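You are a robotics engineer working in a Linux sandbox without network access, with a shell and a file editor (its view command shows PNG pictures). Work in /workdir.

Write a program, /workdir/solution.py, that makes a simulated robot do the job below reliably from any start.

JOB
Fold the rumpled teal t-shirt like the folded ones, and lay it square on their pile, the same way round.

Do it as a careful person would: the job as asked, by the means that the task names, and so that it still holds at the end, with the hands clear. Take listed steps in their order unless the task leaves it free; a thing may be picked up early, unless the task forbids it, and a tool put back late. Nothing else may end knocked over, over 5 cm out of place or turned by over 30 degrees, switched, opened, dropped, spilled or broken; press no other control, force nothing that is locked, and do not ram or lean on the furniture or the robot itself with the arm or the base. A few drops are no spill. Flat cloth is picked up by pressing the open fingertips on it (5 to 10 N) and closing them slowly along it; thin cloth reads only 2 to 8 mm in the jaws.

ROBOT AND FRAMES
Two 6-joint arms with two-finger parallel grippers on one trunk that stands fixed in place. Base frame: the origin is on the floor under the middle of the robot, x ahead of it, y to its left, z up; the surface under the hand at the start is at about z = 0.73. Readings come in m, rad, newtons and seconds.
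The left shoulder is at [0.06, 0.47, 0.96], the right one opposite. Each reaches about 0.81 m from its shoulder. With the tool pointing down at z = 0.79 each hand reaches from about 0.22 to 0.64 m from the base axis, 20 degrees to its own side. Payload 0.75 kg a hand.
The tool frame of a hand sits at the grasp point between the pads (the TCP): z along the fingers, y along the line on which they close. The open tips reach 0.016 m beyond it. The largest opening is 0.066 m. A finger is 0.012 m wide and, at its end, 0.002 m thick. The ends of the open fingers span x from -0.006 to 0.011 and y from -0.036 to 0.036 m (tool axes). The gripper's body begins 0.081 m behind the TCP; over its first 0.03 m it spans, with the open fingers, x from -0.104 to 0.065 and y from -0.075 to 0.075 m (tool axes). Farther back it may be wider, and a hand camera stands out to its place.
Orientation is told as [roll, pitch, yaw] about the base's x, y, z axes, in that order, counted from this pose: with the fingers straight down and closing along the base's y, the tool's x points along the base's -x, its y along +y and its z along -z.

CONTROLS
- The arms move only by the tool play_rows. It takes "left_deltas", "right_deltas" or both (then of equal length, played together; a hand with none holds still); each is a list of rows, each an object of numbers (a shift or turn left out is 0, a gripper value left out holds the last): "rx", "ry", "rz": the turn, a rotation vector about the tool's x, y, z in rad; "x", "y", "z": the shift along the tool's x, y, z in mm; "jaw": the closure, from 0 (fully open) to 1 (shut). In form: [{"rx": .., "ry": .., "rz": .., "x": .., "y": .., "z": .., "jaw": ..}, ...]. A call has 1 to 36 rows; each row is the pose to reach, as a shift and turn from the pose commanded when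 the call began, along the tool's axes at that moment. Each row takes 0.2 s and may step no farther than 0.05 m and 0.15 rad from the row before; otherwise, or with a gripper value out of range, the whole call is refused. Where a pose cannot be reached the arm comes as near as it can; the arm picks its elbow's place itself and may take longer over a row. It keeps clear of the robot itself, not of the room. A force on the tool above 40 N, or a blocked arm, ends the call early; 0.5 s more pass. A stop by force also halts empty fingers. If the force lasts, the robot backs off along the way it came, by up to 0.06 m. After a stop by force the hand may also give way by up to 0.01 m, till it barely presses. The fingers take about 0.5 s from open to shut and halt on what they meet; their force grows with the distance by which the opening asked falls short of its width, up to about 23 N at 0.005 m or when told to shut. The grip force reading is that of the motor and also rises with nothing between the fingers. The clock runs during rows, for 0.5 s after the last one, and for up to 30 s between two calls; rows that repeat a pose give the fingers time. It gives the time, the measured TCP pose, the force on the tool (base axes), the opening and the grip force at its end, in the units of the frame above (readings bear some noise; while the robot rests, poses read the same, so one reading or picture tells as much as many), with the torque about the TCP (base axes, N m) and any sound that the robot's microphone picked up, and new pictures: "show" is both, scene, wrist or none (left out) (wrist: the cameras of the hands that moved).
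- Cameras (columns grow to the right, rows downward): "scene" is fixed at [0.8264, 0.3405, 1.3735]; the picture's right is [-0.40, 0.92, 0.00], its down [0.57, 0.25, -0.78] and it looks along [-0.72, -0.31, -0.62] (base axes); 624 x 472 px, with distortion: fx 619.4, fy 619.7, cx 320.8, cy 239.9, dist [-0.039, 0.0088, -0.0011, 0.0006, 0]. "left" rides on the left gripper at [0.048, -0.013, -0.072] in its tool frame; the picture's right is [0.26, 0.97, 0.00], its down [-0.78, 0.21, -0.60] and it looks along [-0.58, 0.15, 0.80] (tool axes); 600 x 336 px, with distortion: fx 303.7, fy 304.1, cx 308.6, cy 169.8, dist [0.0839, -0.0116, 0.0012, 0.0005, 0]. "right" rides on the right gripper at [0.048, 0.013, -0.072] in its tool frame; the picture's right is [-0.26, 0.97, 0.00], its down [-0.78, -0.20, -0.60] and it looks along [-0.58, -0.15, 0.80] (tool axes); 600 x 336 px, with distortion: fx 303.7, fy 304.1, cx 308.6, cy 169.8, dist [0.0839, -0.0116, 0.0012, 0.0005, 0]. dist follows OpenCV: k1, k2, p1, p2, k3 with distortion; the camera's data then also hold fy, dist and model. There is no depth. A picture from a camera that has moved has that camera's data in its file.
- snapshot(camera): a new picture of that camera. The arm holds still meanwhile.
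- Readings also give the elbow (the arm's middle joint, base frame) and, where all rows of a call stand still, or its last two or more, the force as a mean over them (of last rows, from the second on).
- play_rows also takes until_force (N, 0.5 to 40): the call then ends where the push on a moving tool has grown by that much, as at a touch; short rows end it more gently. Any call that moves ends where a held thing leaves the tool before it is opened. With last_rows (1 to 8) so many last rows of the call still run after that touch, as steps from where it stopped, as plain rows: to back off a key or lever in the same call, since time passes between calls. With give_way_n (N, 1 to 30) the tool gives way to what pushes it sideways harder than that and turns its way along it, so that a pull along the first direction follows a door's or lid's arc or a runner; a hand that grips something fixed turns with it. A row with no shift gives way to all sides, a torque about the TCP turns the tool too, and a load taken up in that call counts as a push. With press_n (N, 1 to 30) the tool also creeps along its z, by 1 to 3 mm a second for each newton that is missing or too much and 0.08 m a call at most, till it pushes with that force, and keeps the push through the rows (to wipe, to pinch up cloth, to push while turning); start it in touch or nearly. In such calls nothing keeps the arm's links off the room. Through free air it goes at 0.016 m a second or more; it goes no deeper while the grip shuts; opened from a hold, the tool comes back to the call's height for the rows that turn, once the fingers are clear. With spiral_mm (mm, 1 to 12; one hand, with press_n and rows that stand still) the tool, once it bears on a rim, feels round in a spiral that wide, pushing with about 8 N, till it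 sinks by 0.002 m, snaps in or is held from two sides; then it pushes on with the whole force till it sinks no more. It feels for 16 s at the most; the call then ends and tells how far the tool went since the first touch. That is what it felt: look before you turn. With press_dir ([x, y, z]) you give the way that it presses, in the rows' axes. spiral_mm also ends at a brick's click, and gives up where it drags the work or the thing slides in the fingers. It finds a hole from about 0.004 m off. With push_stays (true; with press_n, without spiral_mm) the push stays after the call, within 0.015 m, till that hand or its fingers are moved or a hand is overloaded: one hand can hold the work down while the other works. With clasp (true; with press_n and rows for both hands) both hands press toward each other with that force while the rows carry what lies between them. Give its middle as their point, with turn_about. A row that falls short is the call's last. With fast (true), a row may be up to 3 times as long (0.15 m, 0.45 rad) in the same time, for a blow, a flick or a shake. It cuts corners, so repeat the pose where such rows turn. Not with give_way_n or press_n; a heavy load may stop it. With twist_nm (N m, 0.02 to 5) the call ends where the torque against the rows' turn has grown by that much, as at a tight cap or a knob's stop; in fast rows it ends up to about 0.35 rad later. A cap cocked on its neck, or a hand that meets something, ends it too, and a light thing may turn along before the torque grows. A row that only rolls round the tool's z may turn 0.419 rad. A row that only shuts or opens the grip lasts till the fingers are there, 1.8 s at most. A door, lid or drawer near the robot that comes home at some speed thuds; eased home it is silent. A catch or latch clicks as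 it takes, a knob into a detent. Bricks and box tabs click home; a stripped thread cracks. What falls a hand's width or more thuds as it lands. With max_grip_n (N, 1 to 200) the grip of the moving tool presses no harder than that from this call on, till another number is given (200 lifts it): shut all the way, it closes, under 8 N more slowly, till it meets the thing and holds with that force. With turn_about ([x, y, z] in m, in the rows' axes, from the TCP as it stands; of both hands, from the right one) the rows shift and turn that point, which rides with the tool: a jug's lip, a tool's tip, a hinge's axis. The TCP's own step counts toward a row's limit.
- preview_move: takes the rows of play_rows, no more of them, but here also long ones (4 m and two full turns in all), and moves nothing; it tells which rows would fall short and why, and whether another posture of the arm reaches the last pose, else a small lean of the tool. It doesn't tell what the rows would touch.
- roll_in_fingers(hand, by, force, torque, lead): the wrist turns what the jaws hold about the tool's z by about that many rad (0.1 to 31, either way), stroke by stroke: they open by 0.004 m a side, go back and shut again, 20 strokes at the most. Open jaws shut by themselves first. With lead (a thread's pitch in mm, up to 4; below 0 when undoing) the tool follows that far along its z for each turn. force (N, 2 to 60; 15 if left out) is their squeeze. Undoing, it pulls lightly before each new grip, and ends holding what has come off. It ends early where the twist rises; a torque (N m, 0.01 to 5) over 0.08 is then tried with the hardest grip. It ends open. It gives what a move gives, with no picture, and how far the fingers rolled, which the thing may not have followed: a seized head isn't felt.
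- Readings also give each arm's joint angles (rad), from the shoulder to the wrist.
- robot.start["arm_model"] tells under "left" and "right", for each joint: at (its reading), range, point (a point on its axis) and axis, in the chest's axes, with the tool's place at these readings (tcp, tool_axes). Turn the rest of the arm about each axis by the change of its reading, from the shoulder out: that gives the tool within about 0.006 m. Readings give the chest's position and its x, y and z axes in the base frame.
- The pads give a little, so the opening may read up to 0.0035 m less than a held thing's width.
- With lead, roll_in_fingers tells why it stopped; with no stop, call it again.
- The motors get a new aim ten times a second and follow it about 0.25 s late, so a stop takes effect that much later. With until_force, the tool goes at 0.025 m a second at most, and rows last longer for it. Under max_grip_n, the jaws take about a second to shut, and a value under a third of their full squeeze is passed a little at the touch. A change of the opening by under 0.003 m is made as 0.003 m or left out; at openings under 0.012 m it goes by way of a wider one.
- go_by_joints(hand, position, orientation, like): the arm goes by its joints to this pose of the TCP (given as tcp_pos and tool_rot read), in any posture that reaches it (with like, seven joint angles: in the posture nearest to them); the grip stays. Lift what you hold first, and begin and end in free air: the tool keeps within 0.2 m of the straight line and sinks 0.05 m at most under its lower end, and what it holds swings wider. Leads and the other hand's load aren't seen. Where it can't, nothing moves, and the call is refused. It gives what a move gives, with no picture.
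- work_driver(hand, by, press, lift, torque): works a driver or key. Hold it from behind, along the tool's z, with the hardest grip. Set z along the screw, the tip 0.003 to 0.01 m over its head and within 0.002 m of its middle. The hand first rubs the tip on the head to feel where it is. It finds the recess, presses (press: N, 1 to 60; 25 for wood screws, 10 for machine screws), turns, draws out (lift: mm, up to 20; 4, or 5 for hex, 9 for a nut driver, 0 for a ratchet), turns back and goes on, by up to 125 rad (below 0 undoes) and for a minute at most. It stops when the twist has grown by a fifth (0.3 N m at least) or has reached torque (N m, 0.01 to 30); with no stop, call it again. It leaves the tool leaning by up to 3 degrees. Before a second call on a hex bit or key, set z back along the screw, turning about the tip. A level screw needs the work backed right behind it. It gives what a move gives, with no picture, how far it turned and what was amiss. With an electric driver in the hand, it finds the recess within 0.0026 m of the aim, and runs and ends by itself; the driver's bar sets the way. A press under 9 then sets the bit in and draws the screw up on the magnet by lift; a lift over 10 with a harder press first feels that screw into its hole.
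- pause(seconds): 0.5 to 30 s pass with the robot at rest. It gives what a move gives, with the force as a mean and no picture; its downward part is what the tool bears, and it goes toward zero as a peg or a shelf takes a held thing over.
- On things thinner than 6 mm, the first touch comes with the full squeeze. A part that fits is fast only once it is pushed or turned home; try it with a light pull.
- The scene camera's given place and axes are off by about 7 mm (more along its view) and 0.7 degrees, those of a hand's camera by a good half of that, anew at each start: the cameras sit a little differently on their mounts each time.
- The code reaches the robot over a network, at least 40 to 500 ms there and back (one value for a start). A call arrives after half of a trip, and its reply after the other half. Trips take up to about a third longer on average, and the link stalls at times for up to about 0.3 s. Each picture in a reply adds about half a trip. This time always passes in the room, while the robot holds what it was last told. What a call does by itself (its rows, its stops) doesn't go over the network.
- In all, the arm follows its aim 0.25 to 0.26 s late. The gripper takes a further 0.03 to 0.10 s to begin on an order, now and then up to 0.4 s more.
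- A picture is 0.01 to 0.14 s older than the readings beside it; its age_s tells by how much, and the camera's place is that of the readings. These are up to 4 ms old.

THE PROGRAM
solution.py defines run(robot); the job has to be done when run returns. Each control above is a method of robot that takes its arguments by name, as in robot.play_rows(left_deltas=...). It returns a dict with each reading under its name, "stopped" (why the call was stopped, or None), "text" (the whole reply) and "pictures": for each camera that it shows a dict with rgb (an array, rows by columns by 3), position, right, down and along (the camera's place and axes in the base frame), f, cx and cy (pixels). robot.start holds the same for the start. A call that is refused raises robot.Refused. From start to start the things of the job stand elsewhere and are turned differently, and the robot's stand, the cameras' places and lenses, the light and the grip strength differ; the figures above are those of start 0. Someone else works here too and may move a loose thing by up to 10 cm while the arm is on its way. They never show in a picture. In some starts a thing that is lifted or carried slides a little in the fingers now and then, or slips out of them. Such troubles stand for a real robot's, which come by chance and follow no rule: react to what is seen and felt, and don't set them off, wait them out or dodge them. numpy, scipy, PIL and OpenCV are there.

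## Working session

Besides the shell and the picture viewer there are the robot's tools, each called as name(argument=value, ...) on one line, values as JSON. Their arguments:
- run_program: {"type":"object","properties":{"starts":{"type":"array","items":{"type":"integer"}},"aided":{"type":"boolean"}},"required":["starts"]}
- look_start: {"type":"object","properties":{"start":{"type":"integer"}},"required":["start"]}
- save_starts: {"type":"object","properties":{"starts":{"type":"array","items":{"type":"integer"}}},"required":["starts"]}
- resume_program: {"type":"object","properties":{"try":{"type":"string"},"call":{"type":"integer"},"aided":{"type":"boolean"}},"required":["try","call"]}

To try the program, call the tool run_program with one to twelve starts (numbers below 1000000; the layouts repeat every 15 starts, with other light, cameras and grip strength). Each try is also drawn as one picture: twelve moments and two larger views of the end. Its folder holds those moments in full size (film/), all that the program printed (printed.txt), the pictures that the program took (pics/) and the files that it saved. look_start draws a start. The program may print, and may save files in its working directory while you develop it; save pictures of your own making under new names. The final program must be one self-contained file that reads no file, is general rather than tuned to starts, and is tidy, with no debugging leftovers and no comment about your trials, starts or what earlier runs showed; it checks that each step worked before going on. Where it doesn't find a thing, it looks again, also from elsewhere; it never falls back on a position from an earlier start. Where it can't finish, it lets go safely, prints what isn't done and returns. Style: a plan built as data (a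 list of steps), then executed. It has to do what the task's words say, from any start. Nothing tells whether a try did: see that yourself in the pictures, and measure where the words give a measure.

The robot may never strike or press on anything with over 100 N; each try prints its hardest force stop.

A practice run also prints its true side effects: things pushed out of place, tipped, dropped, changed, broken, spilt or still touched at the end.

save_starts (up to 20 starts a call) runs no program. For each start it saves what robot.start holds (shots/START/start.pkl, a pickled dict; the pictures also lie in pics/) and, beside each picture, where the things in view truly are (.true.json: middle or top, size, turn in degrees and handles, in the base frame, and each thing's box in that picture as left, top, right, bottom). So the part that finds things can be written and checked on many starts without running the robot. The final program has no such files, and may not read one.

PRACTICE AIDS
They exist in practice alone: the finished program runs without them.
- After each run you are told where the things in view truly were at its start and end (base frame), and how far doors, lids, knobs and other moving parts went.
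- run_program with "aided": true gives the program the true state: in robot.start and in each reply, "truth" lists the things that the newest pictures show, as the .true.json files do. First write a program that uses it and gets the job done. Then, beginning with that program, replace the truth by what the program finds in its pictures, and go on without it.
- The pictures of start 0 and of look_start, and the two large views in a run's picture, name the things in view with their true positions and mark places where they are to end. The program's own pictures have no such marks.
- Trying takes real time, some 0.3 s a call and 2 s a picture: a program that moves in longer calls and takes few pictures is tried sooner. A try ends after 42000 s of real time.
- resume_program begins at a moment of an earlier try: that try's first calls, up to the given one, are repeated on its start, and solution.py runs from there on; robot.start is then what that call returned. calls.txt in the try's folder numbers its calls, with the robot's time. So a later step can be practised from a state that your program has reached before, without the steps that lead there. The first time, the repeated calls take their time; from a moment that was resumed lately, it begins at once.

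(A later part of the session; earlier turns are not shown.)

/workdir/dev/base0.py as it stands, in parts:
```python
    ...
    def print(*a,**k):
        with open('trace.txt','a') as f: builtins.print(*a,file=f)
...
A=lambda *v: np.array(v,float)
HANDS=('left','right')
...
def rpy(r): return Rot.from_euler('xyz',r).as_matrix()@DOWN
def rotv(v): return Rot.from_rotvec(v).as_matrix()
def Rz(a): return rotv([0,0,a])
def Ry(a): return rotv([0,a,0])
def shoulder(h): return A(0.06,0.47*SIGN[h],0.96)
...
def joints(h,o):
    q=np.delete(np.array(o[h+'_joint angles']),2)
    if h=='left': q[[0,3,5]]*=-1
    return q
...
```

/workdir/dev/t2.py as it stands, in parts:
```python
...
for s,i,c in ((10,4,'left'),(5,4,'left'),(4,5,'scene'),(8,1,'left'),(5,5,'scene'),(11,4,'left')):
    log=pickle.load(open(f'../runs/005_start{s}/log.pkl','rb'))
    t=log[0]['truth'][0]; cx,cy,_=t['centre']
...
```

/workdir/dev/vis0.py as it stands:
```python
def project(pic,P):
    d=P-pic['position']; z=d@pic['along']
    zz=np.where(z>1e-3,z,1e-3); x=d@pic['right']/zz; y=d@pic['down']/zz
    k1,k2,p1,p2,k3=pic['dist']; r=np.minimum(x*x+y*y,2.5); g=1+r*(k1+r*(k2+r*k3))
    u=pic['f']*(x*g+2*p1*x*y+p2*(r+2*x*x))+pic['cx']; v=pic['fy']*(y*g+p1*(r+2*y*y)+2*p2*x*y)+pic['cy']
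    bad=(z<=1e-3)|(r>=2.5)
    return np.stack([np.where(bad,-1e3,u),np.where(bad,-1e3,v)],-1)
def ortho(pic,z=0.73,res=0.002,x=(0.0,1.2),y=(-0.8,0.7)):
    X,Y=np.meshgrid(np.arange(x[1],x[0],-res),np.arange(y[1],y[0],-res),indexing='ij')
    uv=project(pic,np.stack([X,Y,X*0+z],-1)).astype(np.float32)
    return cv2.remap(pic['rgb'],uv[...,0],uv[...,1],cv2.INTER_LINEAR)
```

View /workdir/viz/a.png

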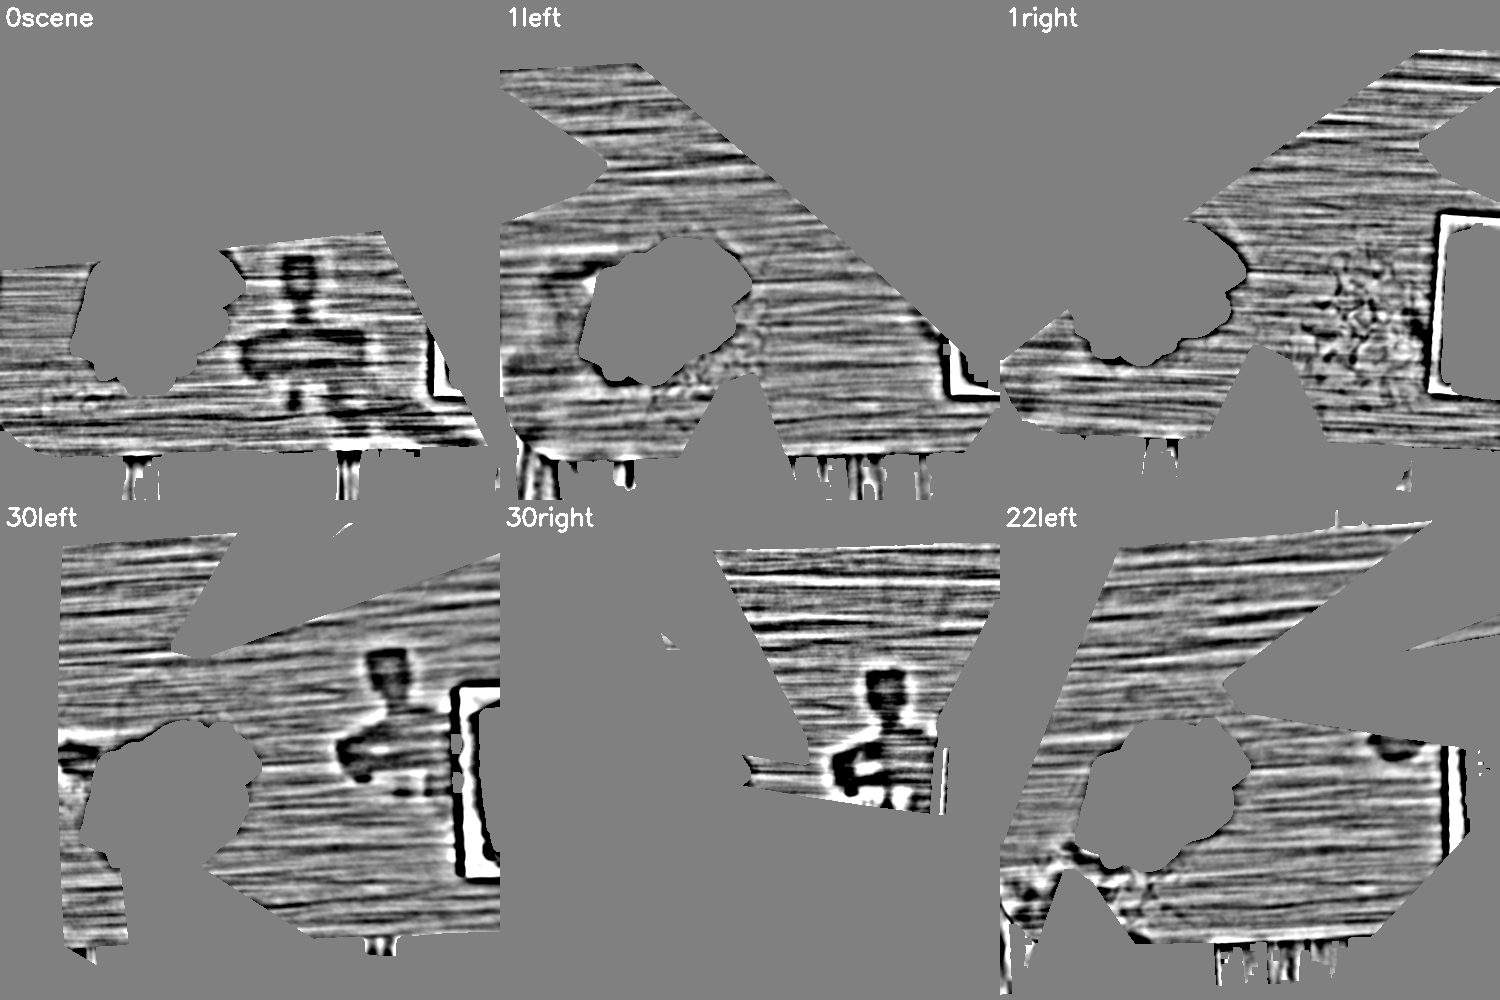

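```bash
cd /workdir/dev; cat > cal0.py <<'E'
import sys,glob
exec(open('base0.py').read()); exec(open('vis0.py').read())
from scipy.optimize import least_squares
import scipy.sparse as sp
RES=0.002; XR=(0.14,0.86); YR=(-0.56,0.42)
GX,GY=np.meshgrid(np.arange(XR[1],XR[0],-RES),np.arange(YR[1],YR[0],-RES),indexing='ij')
GP=np.stack([GX,GY,GX*0+0.73],-1)
G=lambda a,s:cv2.GaussianBlur(a,(0,0),s)
def moved(pic,d):
    R=rotv(d[3:]); return dict(pic,position=pic['position']+d[:3],right=R@pic['right'],down=R@pic['down'],along=R@pic['along'])
def back(pic,uv,z=0.73):
    K=np.array([[pic['f'],0,pic['cx']],[0,pic['fy'],pic['cy']],[0,0,1]])
    n=cv2.undistortPoints(np.array(uv,float).reshape(-1,1,2),K,pic['dist']).reshape(-1,2)
    d=n[:,:1]*pic['right']+n[:,1:]*pic['down']+pic['along']
    return pic['position']+d*((z-pic['position'][2])/d[:,2:])
def prep(pic):
    im=pic['rgb']; hsv=cv2.cvtColor(G(im,1),cv2.COLOR_RGB2HSV)
    m=(hsv[...,0]>10)&(hsv[...,0]<22)&(hsv[...,1]>85)&(hsv[...,2]>90)
    m=cv2.morphologyEx(m.astype(np.uint8),cv2.MORPH_OPEN,np.ones((9,9)))
    pic['mask']=cv2.erode(m,np.ones((7,7))).astype(np.float32); pic['L']=np.log(im.astype(np.float32).sum(-1)+10)
def grain(pic):
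    uv=project(pic,GP).astype(np.float32)
    L=cv2.remap(pic['L'],uv[...,0],uv[...,1],cv2.INTER_LINEAR); m=(cv2.remap(pic['mask'],uv[...,0],uv[...,1],cv2.INTER_LINEAR)>0.99).astype(np.float32)
    d=GP-pic['position']; m*=(np.sum(d*d,-1)/pic['f']/-d[...,2]<0.005)
    m*=~((GX>0.28)&(GX<0.57)&(GY<-0.23)); m*=(GX>0.2)&(GX<0.8)&(GY<0.37)&(GY>-0.5)
    b=(G(L*m,0.8)/(G(m,0.8)+1e-3)-G(L*m,4)/(G(m,4)+1e-3))*m
    b=b/np.sqrt(G(b*b,8)/(G(m,8)+1e-3)+1e-6)
    return np.clip(b,-2,2)*m,m
def corr(a,b):
    s=(512,640); return np.fft.fftshift(np.fft.irfft2(np.fft.rfft2(a,s)*np.conj(np.fft.rfft2(b,s)),s))
def coarse(pic,M,W,angles):
    b,m=grain(pic); best=(-1,)
    if m.sum()<1500: return 0,pic
    c=np.argwhere(m>0).mean(0)
    for a in angles:
        T=cv2.getRotationMatrix2D((c[1],c[0]),a,1); bb=cv2.warpAffine(b,T,b.shape[::-1]); mm=cv2.warpAffine(m,T,b.shape[::-1])
        s=(corr(M,bb)/np.sqrt(np.maximum(corr(W,mm),0)+1000))[256-30:256+31,320-30:320+31]
        i=np.unravel_index(s.argmax(),s.shape)
        if s[i]>best[0]: best=(s[i],a,i[0]-30,i[1]-30)
    s,a,di,dj=best; C=A(XR[1]-c[0]*RES,YR[1]-c[1]*RES,0.73); R=Rz(np.radians(a))
    p=C+R@(pic['position']-C)-A(di,dj,0)*RES
    return s,moved(pic,np.r_[p-pic['position'],0,0,np.radians(a)])
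def jac(pic,P):
    d=P-pic['position']; J=[]
    for k in range(6):
        e=np.eye(3)[k%3]; v=e+0*d if k<3 else np.cross(e,d)
        J.append(v[:,:2]-d[:,:2]*v[:,2:]/d[:,2:])
    return np.stack(J,-1)
def refine(pic,M,W,n=8):
    for it in range(n):
        b,m=grain(pic); s=(2,1.5,1.2,1,0.7,0.7,0.7,0.7)[it+8-n]; bb=G(b,s); MM=G(M,s)
        w=cv2.erode(m*(W>0),np.ones((5,5)))>0
        if w.sum()<500: return 0,pic
        gx,gy=np.gradient((bb+MM)/2); J=jac(pic,GP[w]); Jr=(gx[w][:,None]*J[:,0]+gy[w][:,None]*J[:,1])/RES
        r=(MM-bb)[w]; k=1/(1+(r/0.7)**2)
        d=np.linalg.solve(Jr.T@(Jr*k[:,None])+np.diag([1/.003**2]*3+[1/.01**2]*3)*3,Jr.T@(r*k)); pic=moved(pic,d*1.5)
    return np.corrcoef(bb[w],MM[w])[0,1],pic
if __name__=='__main__':
  for run in sys.argv[1:]:
    log=pickle.load(open(f'../runs/{run}/log.pkl','rb'))
    pics=[dict(o['pictures'][h],hand=h,i=i,q=joints(h,o),p=A(*o[h+'_tcp_pos']),R=rpy(o[h+'_tool_rot']),raw=o['pictures'][h],tag=o['tag']) for i,o in enumerate(log) for h in HANDS if h in o.get('pictures',{})]
    for p in pics: prep(p)
    area=[grain(p)[1].sum() for p in pics]; order=list(np.argsort(area)[::-1])
    S,N=grain(pics[order[0]]); done={order[0]:1}
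    for rnd,thr in enumerate((0.55,0.45,0.4)):
        for k in order:
            if k in done: continue
            M=S/np.sqrt(np.maximum(N,1)*(0.5*np.maximum(N,1)+0.5))
            s,p=coarse(pics[k],M,(N>0)*1.0,np.arange(-9,9.1,1.5))
            if s==0: continue
            c,p=refine(p,M,N)
            if c>thr and s>25:
                pics[k]=p; b,m=grain(p); S+=b; N+=m; done[k]=c
        print(rnd,len(done),len(pics),flush=True)
    cv2.imwrite('../viz/a.png',np.clip(128+60*S/np.maximum(N,1),0,255))
    print([round(float(c),2) for c in done.values()])
    pickle.dump([pics[k] for k in sorted(done)],open(f'/tmp/cal_{run}.pkl','wb'))
E
time python cal0.py 010_start31
```

```text
0 82 86
1 85 86
2 85 86
[1.0, 0.98, 0.96, 0.87, 0.89, 0.8, 0.93, 0.88, 0.93, 0.95, 0.91, 0.86, 0.9, 0.91, 0.93, 0.89, 0.84, 0.87, 0.91, 0.94, 0.93, 0.89, 0.9, 0.9, 0.91, 0.92, 0.93, 0.9, 0.88, 0.87, 0.89, 0.93, 0.88, 0.9, 0.92, 0.94, 0.93, 0.94, 0.9, 0.91, 0.91, 0.95, 0.6, 0.9, 0.85, 0.7, 0.88, 0.85, 0.86, 0.86, 0.82, 0.95, 0.83, 0.91, 0.88, 0.66, 0.67, 0.88, 0.72, 0.65, 0.87, 0.87, 0.58, 0.89, 0.91, 0.92, 0.89, 0.63, 0.84, 0.95, 0.76, 0.82, 0.82, 0.86, 0.93, 0.7, 0.71, 0.79, 0.64, 0.92, 0.87, 0.87, 0.49, 0.5, 0.5][ WARN:0@39.407] global loadsave.cpp:1063 imwrite_ Unsupported depth image for selected encoder is fallbacked to CV_8U.

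real	0m39.847s
user	0m36.352s
sys	0m5.902s
```

View /workdir/viz/a.png

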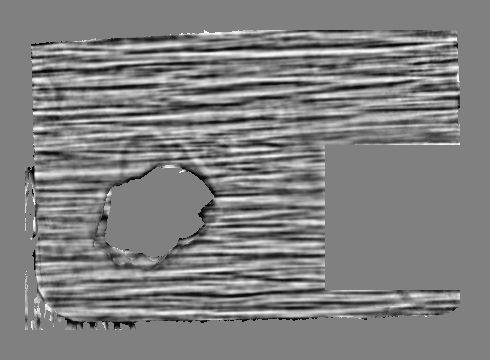

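```bash
cd /workdir/dev; cat > cal1.py <<'E'
exec(open('cal0.py').read().split("if __name__")[0])
def err(p):
    B=lambda c:np.stack([c['right'],c['down'],c['along']],1)
    E=B(p)@np.linalg.inv(B(p['raw'])); tcp=p['position']+E@(p['p']-p['raw']['position'])
    return tcp-p['p'],Rot.from_matrix(E).as_rotvec()
def adjust(pics):
    BS=24; H,W=GX.shape; H-=H%BS; W-=W%BS
    blk=lambda a:a[:H,:W].reshape(H//BS,BS,W//BS,BS).sum((1,3)).ravel()
    C=np.stack([blk(GX),blk(GY),blk(GX*0+0.73)],-1)/BS**2; n=len(pics)
    for it in range(10):
        gs=[grain(p) for p in pics]; S=sum(g[0] for g in gs); N=sum(g[1] for g in gs); M=S/np.maximum(N,1)
        gx,gy=np.gradient(G(M,0.6)); gx/=RES; gy/=RES
        A11=np.zeros((6*n,6*n)); A12=np.zeros((6*n,len(C),2)); A22=np.zeros((len(C),2,2)); b1=np.zeros(6*n); b2=np.zeros((len(C),2))
        for k,(p,(b,m)) in enumerate(zip(pics,gs)):
            r=M-b; w=cv2.erode(m*(N>2),np.ones((5,5)))/(1+(r/0.7)**2)/(0.3+G(r*r*m,6)*3)
            Hs=np.stack([np.stack([blk(w*gx*gx),blk(w*gx*gy)],-1),np.stack([blk(w*gx*gy),blk(w*gy*gy)],-1)],-1)/10; g=np.stack([blk(w*gx*r),blk(w*gy*r)],-1)/10
            J=jac(p,C); s=slice(6*k,6*k+6)
            A11[s,s]=np.einsum('nia,nij,njb->ab',J,Hs,J); A12[s]=-np.einsum('nia,nij->anj',J,Hs); A22+=Hs; b1[s]=np.einsum('nia,ni->a',J,g); b2-=g
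            e,rv=err(p); Jp=np.c_[np.eye(3),np.cross(np.eye(3),p['p']-p['position']).T]
            A11[s,s]+=Jp.T@Jp/0.008**2+np.diag([0,0,0,1,1,1])/0.1**2; b1[s]+=-Jp.T@e/0.008**2-np.r_[0,0,0,rv]/0.1**2
        Ai=np.linalg.inv(A22+np.eye(2)*1e2); T=np.einsum('ani,nij->anj',A12,Ai).reshape(6*n,-1)
        Sm=A11-T@A12.reshape(6*n,-1).T; d=np.linalg.solve(Sm,b1-T@b2.ravel()).reshape(n,6)
        pics=[moved(p,dd) for p,dd in zip(pics,d)]
    print('last step',abs(d).max(0)*1000); cov=np.linalg.inv(Sm)
    for k,p in enumerate(pics): p['info']=Sm[6*k:6*k+6,6*k:6*k+6]
    return pics,M
if __name__=='__main__':
  for run in sys.argv[1:]:
    pics,M=adjust(pickle.load(open(f'/tmp/cal_{run}.pkl','rb')))
    pickle.dump(pics,open(f'/tmp/cal2_{run}.pkl','wb'))
    if len(sys.argv)==2:
      for h in HANDS:
        for p in pics:
            if p['hand']==h:
                e,rv=err(p); sd=np.sqrt(np.diag(np.linalg.inv(p['info'])))
                if sd[3:].max()<0.004: print(h[0],p['i'],p['tag'],p['q'].round(1),(e*1000).round(),np.degrees(rv).round(1),np.degrees(p['R'].T@rv).round(1))
E
time python cal1.py 010_start31
```

```text
last step [1.405 2.72  3.456 3.6   8.487 4.521]
l 1 view [-0.7  0.1  1.1  0.   1.3 -2.9] [-0. -3.  3.] [ 1.8 -2.2 -2.1] [1.3 0.1 3.2]
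l 4 cal [-0.8  0.   1.8 -0.3  1.2 -1.1] [  5. -21. -20.] [ 1.8 -3.1 -1.3] [-0.9 -3.2  1.8]
l 5 cal [-0.4  0.4  1.5 -0.5  1.  -0.5] [-5. -3. -0.] [ 1.2 -2.  -3.1] [-0.7 -0.5  3.8]
l 6 cal [-0.6  0.4  1.1 -0.   1.6 -0.2] [-3. -2.  2.] [ 0.7 -0.8 -3.1] [-1.  -0.4  3.1]
l 7 rep [-0.6  0.4  1.1 -0.   1.6 -0.2] [-3. -1.  2.] [ 0.7 -0.8 -3.1] [-1.  -0.4  3.1]
l 8 rep [-0.6  0.5  1.1 -0.   1.6 -0.2] [-3. -1.  2.] [ 0.6 -0.8 -3.1] [-0.9 -0.5  3.1]
l 9 cal [-0.8  0.2  1.8  0.2  1.1  0.2] [-2. -1.  2.] [ 0.8 -0.4 -3.6] [-0.8 -0.2  3.6]
l 10 cal [-0.4  0.5  1.3  0.   1.3  0.5] [-3.  0.  1.] [ 0.9 -0.6 -3.3] [-1.   0.4  3.4]
l 11 cal [-0.4  0.6  1.  -0.3  1.7  0.7] [-2.  1. -0.] [ 0.4 -1.1 -2.8] [-0.9  0.8  2.8]
l 12 cal [-0.7  0.3  1.6  0.1  1.4  0.7] [-0.  0.  2.] [ 0.4 -0.1 -3.4] [-0.9  0.7  3.3]
l 13 cal [-0.7  0.1  1.4  0.2  1.5  0.7] [-1.  1.  2.] [ 1.4 -0.6 -2.8] [-0.9  0.5  3. ]
l 17 cal [-0.6  0.1  1.9 -0.2  1.2  0.9] [-1.  1.  1.] [ 0.3 -0.8 -3.5] [-0.7  0.8  3.5]
l 18 cal [-0.6  0.4  1.5  0.   1.2  0.9] [-1.  0.  2.] [ 1.  -0.6 -3.4] [-0.7  0.7  3.5]
l 19 cal [-0.8  0.1  1.1  0.4  1.7  1. ] [-1.  1.  3.] [ 1.7 -0.6 -2.3] [-0.7  0.7  2.7]
l 20 cal [-0.8  0.3  1.4  0.3  1.5  1.2] [ 1. -1.  4.] [ 1.3  0.  -3.1] [-0.6  1.   3.2]
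l 21 cal [-0.3  0.8  0.7 -0.   1.5  1.2] [-1.  1.  1.] [ 1.4 -0.5 -3. ] [-0.5  1.2  3.1]
l 22 cal [-1.  -0.1  1.7  0.5  1.5  1.2] [ 1. -1.  4.] [ 1.7 -0.4 -2.7] [-0.6  0.9  3. ]
l 23 rep [-1.  -0.1  1.7  0.5  1.5  1.2] [ 1. -1.  5.] [ 1.8 -0.4 -2.7] [-0.6  0.9  3. ]
l 24 rep [-1.  -0.1  1.7  0.5  1.5  1.2] [ 1. -1.  4.] [ 1.7 -0.5 -2.7] [-0.6  0.9  3.1]
l 25 cal [-0.6  0.1  1.9  0.2  1.   1.3] [ 0. -1.  2.] [ 1.5 -0.5 -3.5] [-0.4  0.9  3.7]
l 26 cal [-0.7  0.4  1.5 -0.   1.3  1.3] [0. 0. 2.] [ 0.8 -0.7 -3.4] [-0.3  1.1  3.4]
l 28 cal [-0.6  0.5  1.3 -0.1  1.6  1.4] [1. 0. 1.] [ 0.3 -0.6 -3.2] [-0.1  1.3  3. ]
l 29 cal [-0.5  0.   1.8 -0.   1.4  1.4] [0. 1. 1.] [ 0.9 -0.6 -3.3] [-0.2  1.2  3.2]
l 30 cal [-0.4  0.3  1.3 -0.   1.4  1.4] [-0.  1.  1.] [ 1.4 -0.6 -3.1] [-0.2  1.3  3.2]
l 31 rep [-0.4  0.3  1.3 -0.   1.4  1.4] [0. 1. 2.] [ 1.4 -0.6 -3.1] [-0.2  1.3  3.2]
l 32 rep [-0.4  0.4  1.3 -0.   1.4  1.4] [0. 1. 1.] [ 1.3 -0.6 -3.2] [-0.2  1.3  3.2]
l 35 cal [-0.3  0.5  1.3 -0.   1.   1.7] [-0.  0.  1.] [ 2.  -0.8 -3.2] [0.1 1.1 3.7]
l 36 cal [-0.5  0.5  1.4 -0.   1.4  2. ] [ 2. -0.  1.] [ 0.9 -0.4 -3.4] [0.6 1.2 3.3]
l 37 cal [-0.4  0.3  1.5  0.1  1.   2.1] [ 1. -1.  2.] [ 2.2 -1.  -3.1] [0.5 0.9 3.8]
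l 38 cal [-0.4  0.5  0.7  0.1  1.5  2.3] [ 1. -1.  3.] [ 2.2 -0.9 -2.4] [0.8 1.1 3.1]
l 39 rep [-0.4  0.5  0.8  0.1  1.5  2.3] [ 1. -1.  3.] [ 2.2 -0.9 -2.4] [0.9 1.1 3.1]
l 40 rep [-0.4  0.6  0.7  0.1  1.5  2.3] [ 1. -1.  3.] [ 2.1 -0.9 -2.5] [0.8 1.1 3.1]
l 41 cal [-0.5  0.8  0.8 -0.   1.5  2.4] [ 2. -1.  1.] [ 1.1 -0.9 -3. ] [0.9 1.  3.1]
l 42 cal [-0.4  0.7  1.1 -0.3  1.1  2.6] [ 1. -1.  0.] [ 1.7 -1.7 -3. ] [1.  0.6 3.7]
l 44 view [-0.7  0.1  1.1  0.   1.3 -2.9] [-0. -3.  3.] [ 1.9 -2.1 -2.1] [1.2 0.1 3.3]
r 0 start [1.  0.6 0.9 0.  1.7 1. ] [-1.  0.  4.] [1.6 0.7 2.1] [-1.6  0.6 -2.1]
r 1 view [ 0.6 -0.   1.3  0.   1.3  2.9] [-6. -3.  5.] [ 0.8 -1.   1.9] [ 0.8  1.4 -1.5]
r 4 cal [ 0.2  0.5  1.4 -0.2  1.  -2.5] [-4. -1.  5.] [ 1.  -0.5  1.4] [ 1.5  0.1 -1. ]
r 6 cal [ 0.2  0.2  1.7 -0.   1.2 -2.1] [ 3.  9. -8.] [1.7 1.9 1.3] [-0.2 -2.5 -1.3]
r 7 rep [ 0.2  0.2  1.7 -0.   1.2 -2.1] [ 3.  9. -8.] [1.7 2.  1.3] [-0.3 -2.5 -1.4]
r 8 rep [ 0.2  0.3  1.7 -0.1  1.2 -2.1] [  3.  10. -10.] [1.7 2.3 1.2] [-0.5 -2.8 -1.4]
r 9 cal [ 0.1  0.4  1.2  0.1  1.7 -2. ] [  4.   5. -17.] [2.9 1.8 1.1] [-0.3 -3.2 -1.6]
r 10 cal [ 0.5  0.4  1.3  0.   1.1 -1.9] [-4. -1.  7.] [ 1.  -0.7  1.4] [ 1.2 -0.7 -1.1]
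r 11 cal [ 0.8  0.3  1.4 -0.   1.5 -1.6] [-4.  1.  5.] [1.5 0.3 1.7] [ 0.9 -1.2 -1.7]
r 12 cal [ 0.4  0.3  1.6  0.1  1.3 -1.6] [-1.  1.  6.] [ 1.7 -0.4  1.1] [ 1.  -1.3 -1.3]
r 13 cal [ 0.   0.1  1.4  0.1  1.8 -1.2] [ -6.  12. -26.] [ 2.3 -4.   2.1] [ 3.1 -3.1 -2.7]
r 14 cal [ 0.3  0.3  1.5  0.   1.3 -1. ] [-1.  1.  6.] [ 1.8 -0.4  1.3] [-0.1 -1.8 -1.4]
r 15 rep [ 0.3  0.3  1.6  0.   1.3 -1. ] [-0.  1.  5.] [ 1.8 -0.4  1.3] [-0.1 -1.8 -1.4]
r 16 rep [ 0.3  0.4  1.5  0.   1.3 -1. ] [-0.  1.  6.] [ 1.8 -0.3  1.3] [-0.1 -1.8 -1.4]
r 17 cal [ 0.1  0.6  1.2  0.   1.4 -0.9] [ 0. -1.  5.] [ 1.7 -0.9  1.5] [-0.3 -1.9 -1.5]
r 19 cal [ 0.5  0.4  1.4 -0.   1.2 -0.6] [-1.  1.  5.] [ 1.5 -0.   1.4] [-0.6 -1.5 -1.3]
r 20 cal [ 0.4 -0.2  2.  -0.1  1.4 -0.5] [-1.  2.  5.] [1.8 0.  1.5] [-1.  -1.4 -1.6]
r 21 cal [ 0.6  0.3  1.   0.1  1.9 -0.4] [-1.  1.  5.] [2.  0.1 2.1] [-1.  -1.4 -2.3]
r 22 cal [ 0.6  0.6  0.9  0.   1.7 -0.1] [-0.  0.  5.] [ 1.9 -0.   2. ] [-1.5 -1.1 -2. ]
r 23 rep [ 0.6  0.6  0.9  0.   1.7 -0. ] [-0.  0.  5.] [1.9 0.  1.9] [-1.5 -1.  -2. ]
r 24 rep [ 0.6  0.6  0.9  0.   1.7 -0.1] [0. 1. 5.] [2.  0.  1.9] [-1.5 -1.1 -2. ]
r 25 cal [ 0.   0.3  1.4  0.2  1.7 -0. ] [ 3. -2.  4.] [ 2.5 -1.2  1.2] [-2.  -1.  -2.2]
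r 26 cal [ 0.6  0.6  1.1 -0.   1.4  0.1] [-1. -0.  5.] [1.8 0.  1.6] [-1.6 -0.9 -1.6]
r 27 cal [0.3 0.  2.  0.2 0.9 0.1] [ 0. -2.  6.] [ 1.4 -0.9  0.9] [-1.5 -0.8 -0.9]
r 29 cal [ 0.7 -0.   1.8  0.4  1.3  0.4] [  9.  16. -25.] [ 1.7 -3.   0.3] [-1.1 -2.8 -1.6]
r 30 cal [0.6 0.6 1.2 0.1 1.5 0.5] [ 0. -1.  5.] [2.1 0.1 1.5] [-1.9 -0.1 -1.7]
r 31 rep [0.6 0.6 1.2 0.1 1.5 0.5] [ 1. -1.  5.] [2.1 0.1 1.5] [-1.9 -0.1 -1.7]
r 32 rep [0.6 0.6 1.1 0.1 1.5 0.5] [ 1. -1.  5.] [2.1 0.2 1.5] [-1.9 -0.1 -1.7]
r 38 cal [ 0.7 -0.3  2.2 -0.1  0.7  1.9] [-4. -5.  1.] [ 0.8 -1.   1.2] [-1.1  1.  -0.9]
r 39 rep [ 0.7 -0.3  2.2 -0.1  0.7  2. ] [-4. -6.  2.] [ 0.9 -0.9  1.3] [-1.   1.2 -0.9]
r 40 rep [ 0.7 -0.3  2.2 -0.1  0.7  2. ] [-4. -6.  0.] [ 0.8 -1.   1.2] [-1.1  1.1 -0.9]
r 44 view [ 0.6 -0.   1.3  0.   1.3  2.9] [-6. -3.  6.] [ 0.8 -0.9  1.9] [ 0.8  1.5 -1.5]
real	0m18.037s
user	0m18.767s
sys	0m1.398s
```

```bash
cd /workdir/dev; (python cal0.py 010_start1 010_start16 >/dev/null 2>&1; python cal1.py 010_start1 010_start16) & (python cal0.py 010_start46 >/dev/null 2>&1; python cal1.py 010_start46 010_start31); wait
cat > cal2.py <<'E'
exec(open('cal1.py').read().split("if __name__")[0])
def frames(h,q):
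    R0=Rz(q[0]); R1=R0@Ry(q[1]); s=shoulder(h); e=s+R1@A(0.0596,0,0.3); R2=R1@Ry(q[2]); w=e+0.3*R2[:,2]; R3=R2@Rz(q[3]); R4=R3@Ry(q[4]); R5=R4@Rz(q[5])
    ax=np.array([[0,0,1],R0[:,1],R0[:,1],R2[:,2],R3[:,1],R4[:,2]]); pt=np.array([s,s,e,w,w,w])
    ms=[(0.8,(s+e)/2,1),(0.7,(e+w)/2,2),(0.8,w+0.08*R5[:,2],5)]
    tau=np.array([sum(np.cross(c-pt[j],A(0,0,-9.81*m))@ax[j] for m,c,k in ms if k>=j) for j in range(6)])
    return ax,pt,tau
def design(p,terms):
    h=p['hand']; ax,pt,tau=frames(h,p['q']); c=p['raw']['position']; R=p['R']
    Jq=np.r_[np.cross(ax,c-pt).T,ax.T]; I=np.eye(3); O=0*I
    D={'q':Jq,'base':np.r_[I,O],'brot':np.r_[np.cross(I,c-A(0.4,0,0.73)).T,I][:,:2],'ct':np.r_[R,O],'cr':np.r_[O,R],'flex':(Jq*tau)[:,1:5],'sin':np.c_[Jq*np.sin(p['q']),Jq*np.cos(p['q'])],'gain':Jq*p['q']}
    return np.concatenate([D[t] for t in terms],1),[D[t].shape[1] for t in terms]
SD={'q':0.05,'base':0.02,'brot':0.01,'ct':0.004,'cr':0.006,'flex':0.02,'sin':0.01,'gain':0.01}
for terms in (['q','base'],['q','base','ct','cr'],['q','base','ct','cr','flex'],['q','base','ct','cr','flex','brot'],['q','base','ct','cr','flex','brot','gain']):
  print('==',terms)
  for run in (1,16,31,46):
    pics=pickle.load(open(f'/tmp/cal2_010_start{run}.pkl','rb'))
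    for h in HANDS:
        ps=[p for p in pics if p['hand']==h and p['tag']!='rep' and np.sqrt(np.diag(np.linalg.inv(p['info'])))[3:].max()<0.004]
        Y=np.array([np.r_[p['position']-p['raw']['position'],err(p)[1]] for p in ps]); X=np.array([design(p,terms)[0] for p in ps]); ns=design(ps[0],terms)[1]
        Ws=np.array([np.linalg.inv(np.linalg.inv(p['info'])+np.diag([0.0005]*3+[0.001]*3)**2) for p in ps]); w=np.ones(len(ps))
        pr=np.diag(np.repeat([SD[t]**-2 for t in terms],ns))
        for it in range(15):
            x=np.linalg.solve(np.einsum('n,nia,nij,njb->ab',w,X,Ws,X)+pr,np.einsum('n,nia,nij,nj->a',w,X,Ws,Y)); r=Y-X@x
            c=np.einsum('ni,nij,nj->n',r,Ws,r); w=1/(1+c/(3*np.median(c)))**2
        parts=np.split(x,np.cumsum(ns)[:-1])
        print(run,h[0],len(ps),'med mm',np.median(np.linalg.norm(r[:,:3],axis=1)*1000).round(1),'deg',np.degrees(np.median(np.linalg.norm(r[:,3:],axis=1))).round(2),*[f"{t}{(v*(1000 if t in('base','ct') else 57.3)).round(1 if t!='flex' else 2)}" for t,v in zip(terms,parts) if len(terms)in(2,5)])
E
python cal2.py
```

```text
last step [0.291 2.484 2.051 3.037 2.678 3.538]
last step [1.405 2.72  3.456 3.6   8.487 4.521]
last step [1.148 5.454 3.024 8.315 3.194 8.378]
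last step [1.025 1.761 1.82  5.013 3.947 1.167]Traceback (most recent call last):
  File "/workdir/dev/cal2.py", line 1, in <module>
    exec(open('cal1.py').read().split("if __name__")[0])
    ~~~~^^^^^^^^^^^^^^^^^^^^^^^^^^^^^^^^^^^^^^^^^^^^^^^^
  File "<string>", line 1
    exec(open('cal0.py').read().split("
                                      ^
SyntaxError: unterminated string literal (detected at line 1)
```

```bash
cd /workdir/dev; sed -i 's/split("if __name__")/split("\\nif __name__")/' cal1.py cal2.py; python cal2.py
```

```text
== ['q', 'base']
1 l 27 med mm 1.7 deg 0.13 q[-0.5  0.3 -0.4  1.3 -0.2  2.1] base[-2.4  2.7 -1.8]
1 r 23 med mm 4.7 deg 0.59 q[ 0.8  0.1  0.2  1.  -1.3 -1.9] base[ -0.7 -13.8   3.2]
16 l 29 med mm 1.6 deg 0.16 q[ 0.1  0.  -0.2  1.3 -0.1  2.6] base[-3.4 -4.3 -1.7]
16 r 26 med mm 3.8 deg 0.53 q[-0.  -0.1 -0.1  1.4 -1.  -2.5] base[-2.  -6.9 -0.9]
31 l 27 med mm 1.6 deg 0.16 q[-0.2  0.3 -0.3  1.2 -0.1  2.8] base[-3.  -1.2  2.2]
31 r 22 med mm 2.5 deg 0.23 q[-0.5 -0.3  0.4  1.6 -1.1 -2.3] base[-1.8 -1.7  5.5]
46 l 29 med mm 2.4 deg 0.27 q[-0.1  0.3 -0.3  0.9 -0.1  3.6] base[-2.5 -3.   2.8]
46 r 26 med mm 3.3 deg 0.58 q[ 0.3 -0.7  0.9  1.4 -1.4 -1.5] base[ 3.  -5.   1.3]
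== ['q', 'base', 'ct', 'cr']
1 l 27 med mm 0.7 deg 0.09
1 r 23 med mm 0.9 deg 0.17
16 l 29 med mm 0.5 deg 0.07
16 r 26 med mm 0.7 deg 0.12
31 l 27 med mm 0.4 deg 0.09
31 r 22 med mm 0.9 deg 0.14
46 l 29 med mm 0.9 deg 0.1
46 r 26 med mm 1.0 deg 0.14
== ['q', 'base', 'ct', 'cr', 'flex']
1 l 27 med mm 0.6 deg 0.08 q[-0.3 -0.1 -0.3  1.2 -0.2  2.3] base[-2.8 -1.2  0. ] ct[2.3 0.1 2. ] cr[-0.1  0.1  0. ] flex[0.02 0.04 0.34 0.08]
1 r 23 med mm 0.9 deg 0.17 q[-0.5 -0.2  0.2  1.5 -1.  -3. ] base[-2.7 -3.1  0.4] ct[ 4.4 -0.9 -1.5] cr[ 0.7  0.2 -0. ] flex[ 0.01 -0.05 -0.38  0.14]
16 l 29 med mm 0.5 deg 0.07 q[-0.1 -0.2  0.1  1.1 -0.2  2.4] base[-2.3 -1.  -0. ] ct[-2.9  0.1  1.4] cr[0.1 0.2 0. ] flex[ 0.02 -0.05  0.11 -0.03]
16 r 26 med mm 0.7 deg 0.12 q[-0.3 -0.1  0.5  1.4 -1.  -2.7] base[-0.6 -2.8  0.5] ct[3.2 2.7 0.9] cr[ 0.5 -0.2 -0. ] flex[ 0.01 -0.1  -0.48  0.03]
31 l 27 med mm 0.4 deg 0.07 q[-0.3 -0.1  0.3  1.2 -0.2  2.7] base[-1.9 -3.6 -0.5] ct[ 2.7  0.  -1.8] cr[0.2 0.  0. ] flex[ 0.01 -0.09  0.25 -0.03]
31 r 22 med mm 0.8 deg 0.14 q[-0.5 -0.2  0.2  1.5 -1.  -2.3] base[-3.2 -2.7  0.1] ct[-1.7 -0.2 -5. ] cr[-0.1  0.1 -0. ] flex[ 0.01 -0.   -0.36 -0.19]
46 l 29 med mm 0.9 deg 0.1 q[-0.4  0.1 -1.1  1.1 -0.2  3.3] base[-1.5 -0.7 -2.9] ct[-1.9  1.4 -5. ] cr[ 0.3 -0.2  0. ] flex[-0.01  0.33  0.14 -0.24]
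46 r 26 med mm 1.1 deg 0.13 q[-0.4 -0.4 -0.6  1.5 -1.1 -2.2] base[-0.4  1.3 -1.4] ct[ 2.9 -2.2 -2.9] cr[ 0.5 -0.4 -0. ] flex[ 0.01  0.35 -0.32 -0.5 ]
== ['q', 'base', 'ct', 'cr', 'flex', 'brot']
1 l 27 med mm 0.5 deg 0.06
1 r 23 med mm 0.6 deg 0.08
16 l 29 med mm 0.5 deg 0.04
16 r 26 med mm 0.4 deg 0.04
31 l 27 med mm 0.4 deg 0.04
31 r 22 med mm 0.5 deg 0.06
46 l 29 med mm 0.7 deg 0.06
46 r 26 med mm 0.9 deg 0.07
== ['q', 'base', 'ct', 'cr', 'flex', 'brot', 'gain']
1 l 27 med mm 0.5 deg 0.05
1 r 23 med mm 0.6 deg 0.08
16 l 29 med mm 0.4 deg 0.04
16 r 26 med mm 0.3 deg 0.03
31 l 27 med mm 0.4 deg 0.05
31 r 22 med mm 0.5 deg 0.06
46 l 29 med mm 0.5 deg 0.05
46 r 26 med mm 0.8 deg 0.08
```

```bash
cd /workdir/dev; cat > t9.py <<'E'
import sys,glob,json
exec(open('base0.py').read()); exec(open('vis0.py').read())
tiles=[]
for s in (0,4,7,10,8,14):
    log=pickle.load(open(glob.glob(f'../runs/005_start{s}')[0]+'/log.pkl','rb'))
    ims=[ortho(p,res=0.0028,x=(0.0,1.4),y=(-0.8,0.6))[:500,:500,::-1].astype(float) for o in log for c,p in o.get('pictures',{}).items()]
    ims=np.array(ims); ims[ims.max(-1)<70]=np.nan
    im=np.nan_to_num(np.nanmedian(ims,0)).astype(np.uint8).copy()
    px=lambda x,y:(int((0.6-y)/0.0028),int((1.4-x)/0.0028))
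    for y in (0.47,-0.47):
        for r in (0.595,0.72): cv2.circle(im,px(0.06,y),int(r/0.0028),(255,255,255),1)
    for x in np.arange(0.2,1.01,0.2):
        for y in np.arange(-0.6,0.5,0.2): cv2.circle(im,px(x,y),2,(255,0,0),-1)
    cv2.putText(im,f'L{s}',(5,25),0,0.8,(0,0,255),2); tiles.append(im)
cv2.imwrite('../viz/a.png',np.vstack([np.hstack(tiles[i:i+3]) for i in range(0,len(tiles),3)]))
for s in range(15):
    T={}
    for f in glob.glob(f'../shots/{s}/pics/*.true.json'):
        for t in json.load(open(f))['things']: T[t['name']]=t
    print(s,[(n.split()[-2][:3] if ' ' in n else n,t['centre'][:2],t.get('yaw')) for n,t in sorted(T.items())])
E
python t9.py 2>/dev/null
```

```text
0 [('cof', [0.721, 0.537], 45.0), ('tea', [0.417, 0.136], None)]
1 [('ora', [0.421, -0.361], -91.0), ('yel', [0.431, -0.36], -94.0), ('lin', [0.426, -0.357], -92.0), ('tea', [0.434, 0.141], None)]
2 [('ora', [0.37, -0.51], -89.0), ('yel', [0.38, -0.506], -91.0), ('lin', [0.375, -0.505], -90.0), ('tea', [0.329, -0.015], None)]
3 [('tea', [0.379, 0.023], None)]
4 [('ora', [0.793, -0.356], -45.0), ('yel', [0.798, -0.347], -48.0), ('lin', [0.794, -0.349], -46.0), ('tea', [0.448, -0.013], None)]
5 [('ora', [0.378, -0.513], -88.0), ('tea', [0.391, 0.019], None)]
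6 [('ora', [0.381, -0.512], -91.0), ('yel', [0.391, -0.51], -94.0), ('lin', [0.386, -0.507], -92.0), ('tea', [0.402, 0.015], None)]
7 [('tea', [0.47, -0.016], None)]
8 [('ora', [0.37, -0.31], -89.0), ('yel', [0.38, -0.305], -91.0), ('lin', [0.375, -0.305], -90.0), ('tea', [0.351, 0.192], None)]
9 [('tea', [0.415, 0.014], None)]
10 [('ora', [0.479, -0.411], -93.0), ('yel', [0.489, -0.411], -95.0), ('tea', [0.43, 0.09], None)]
11 [('ora', [0.442, -0.314], -91.0), ('yel', [0.452, -0.313], -94.0), ('lin', [0.448, -0.31], -92.0), ('tea', [0.495, 0.141], None)]
12 [('tea', [0.343, -0.004], None)]
13 [('ora', [0.379, -0.308], -90.0), ('yel', [0.389, -0.305], -92.0), ('lin', [0.384, -0.303], -91.0), ('tea', [0.343, 0.196], None)]
14 [('tea', [0.448, -0.113], None)]
```

View /workdir/viz/a.png

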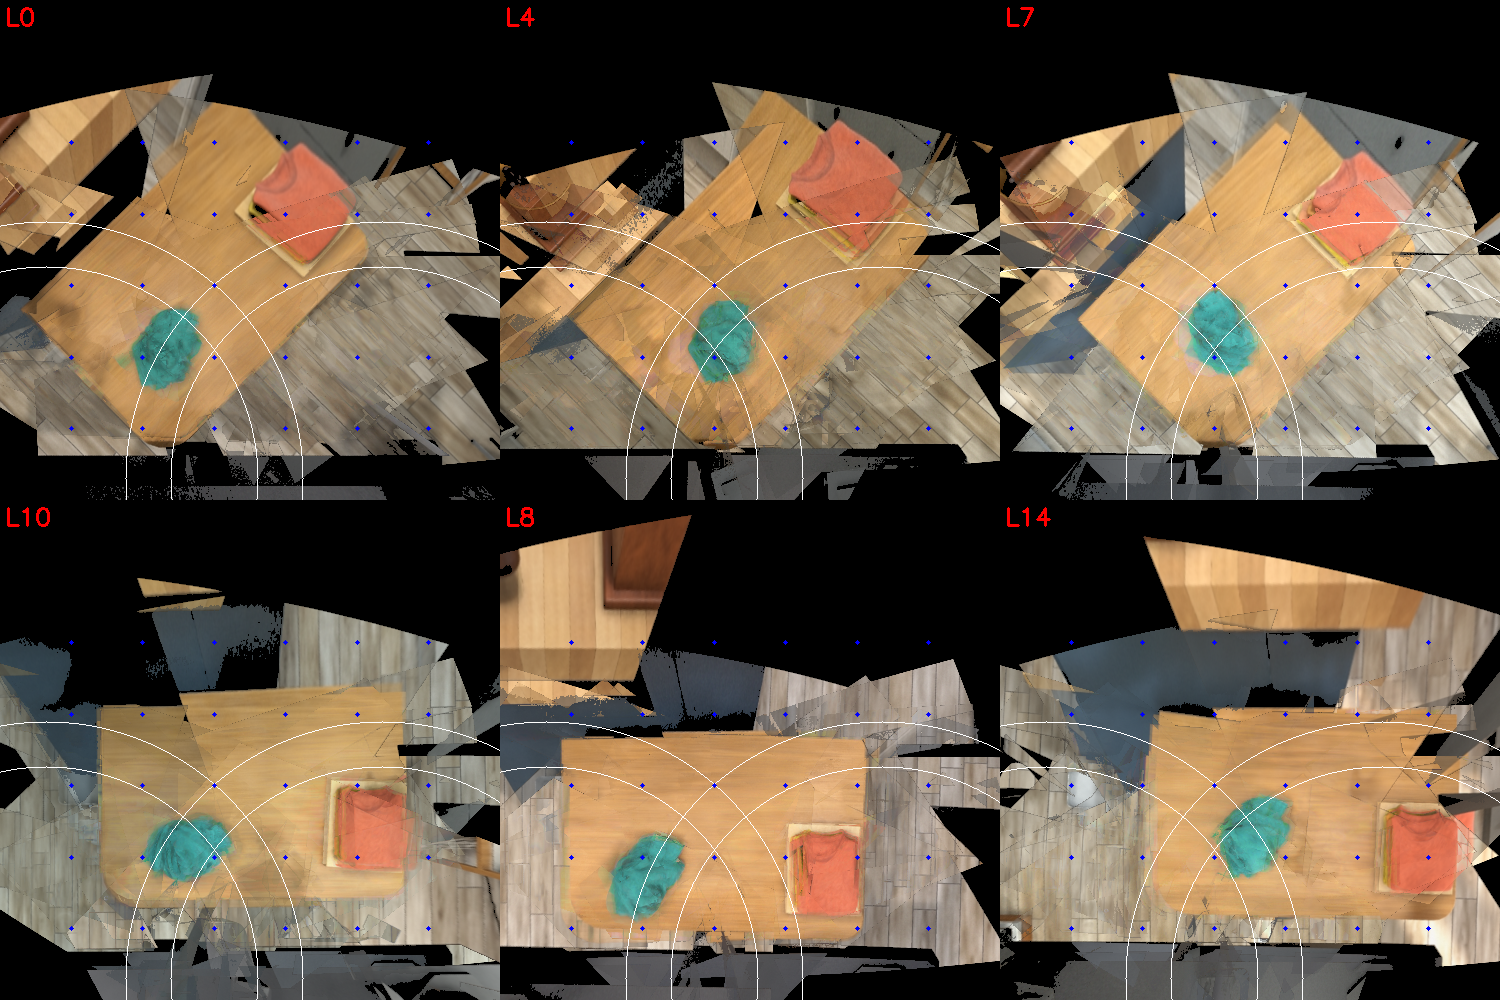

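```bash
cd /workdir/dev; cat > t10.py <<'E'
import sys,glob,json
exec(open('base0.py').read()); exec(open('vis0.py').read())
tiles=[]
runs=sorted(glob.glob('../runs/005*'))+sorted(glob.glob('../runs/009*'))+sorted(glob.glob('../runs/008*'))
for r in runs:
    log=pickle.load(open(r+'/log.pkl','rb'))
    t=np.zeros((250,250,3),np.uint8)
    for c in ('left','right'):
      ps=[o['pictures'][c] for o in log if c in o.get('pictures',{}) and o['pictures'][c]['position'][2]>1.05]
      px=np.concatenate([cv2.GaussianBlur(p['rgb'],(0,0),1)[::2,::2].reshape(-1,3) for p in ps]).astype(float)+4
      px=px[px.max(1)>75]
      a=np.log(px[:,0]/px[:,1]); b=np.log(px[:,2]/px[:,1])
      i=np.clip((a+1.5)*100,0,249).astype(int); j=np.clip((0.6-b)*100,0,249).astype(int)
      H=np.zeros((250,250)); np.add.at(H,(j,i),1)
      t[...,1 if c=='left' else 2]=np.clip(np.log1p(H/H.sum()*3e4)*55,0,255)
    for v in (50,100,150,200): t[:,v,0]=160; t[v+10,:,0]=160
    cv2.putText(t,r[-9:],(5,240),0,0.5,(255,255,255),1); tiles.append(t)
while len(tiles)%6: tiles.append(t*0)
cv2.imwrite('../viz/a.png',np.vstack([np.hstack(tiles[i:i+6]) for i in range(0,len(tiles),6)]))
E
python t10.py
```

```text
Traceback (most recent call last):
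  File "/workdir/dev/t10.py", line 10, in <module>
    px=np.concatenate([cv2.GaussianBlur(p['rgb'],(0,0),1)[::2,::2].reshape(-1,3) for p in ps]).astype(float)+4
       ~~~~~~~~~~~~~~^^^^^^^^^^^^^^^^^^^^^^^^^^^^^^^^^^^^^^^^^^^^^^^^^^^^^^^^^^^^^^^^^^^^^^^^^
ValueError: need at least one array to concatenate
```

View /workdir/viz/a.png

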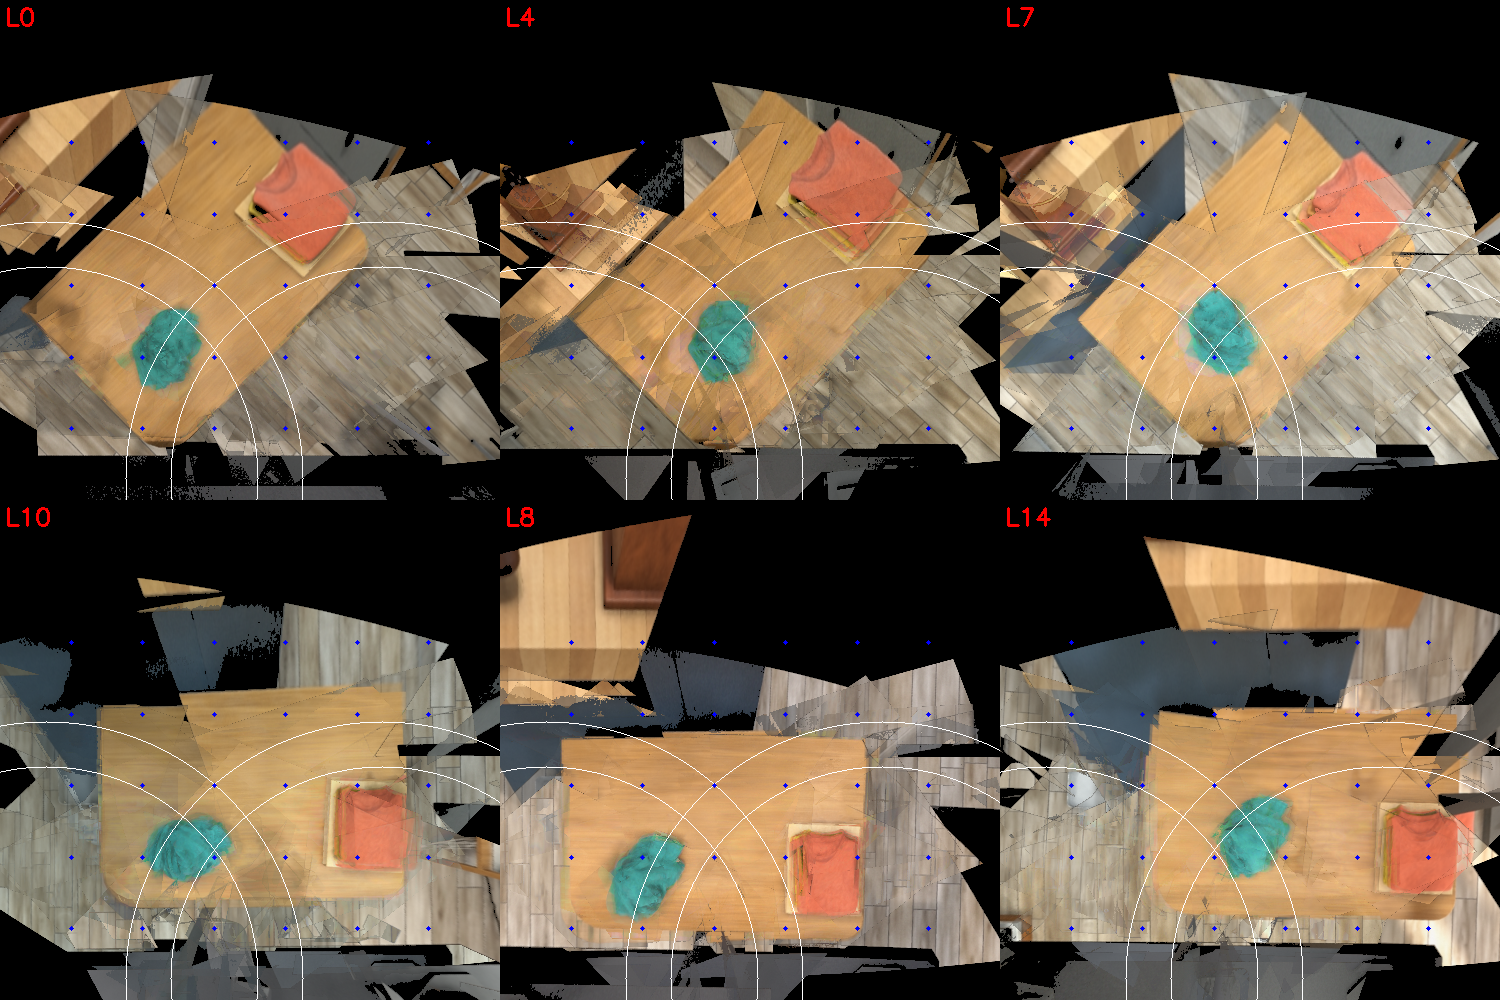

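```bash
cd /workdir/dev; sed -i "s/      px=np.concatenate/      if not ps: continue\n      px=np.concatenate/" t10.py; python t10.py
```

```text
(no output)
```

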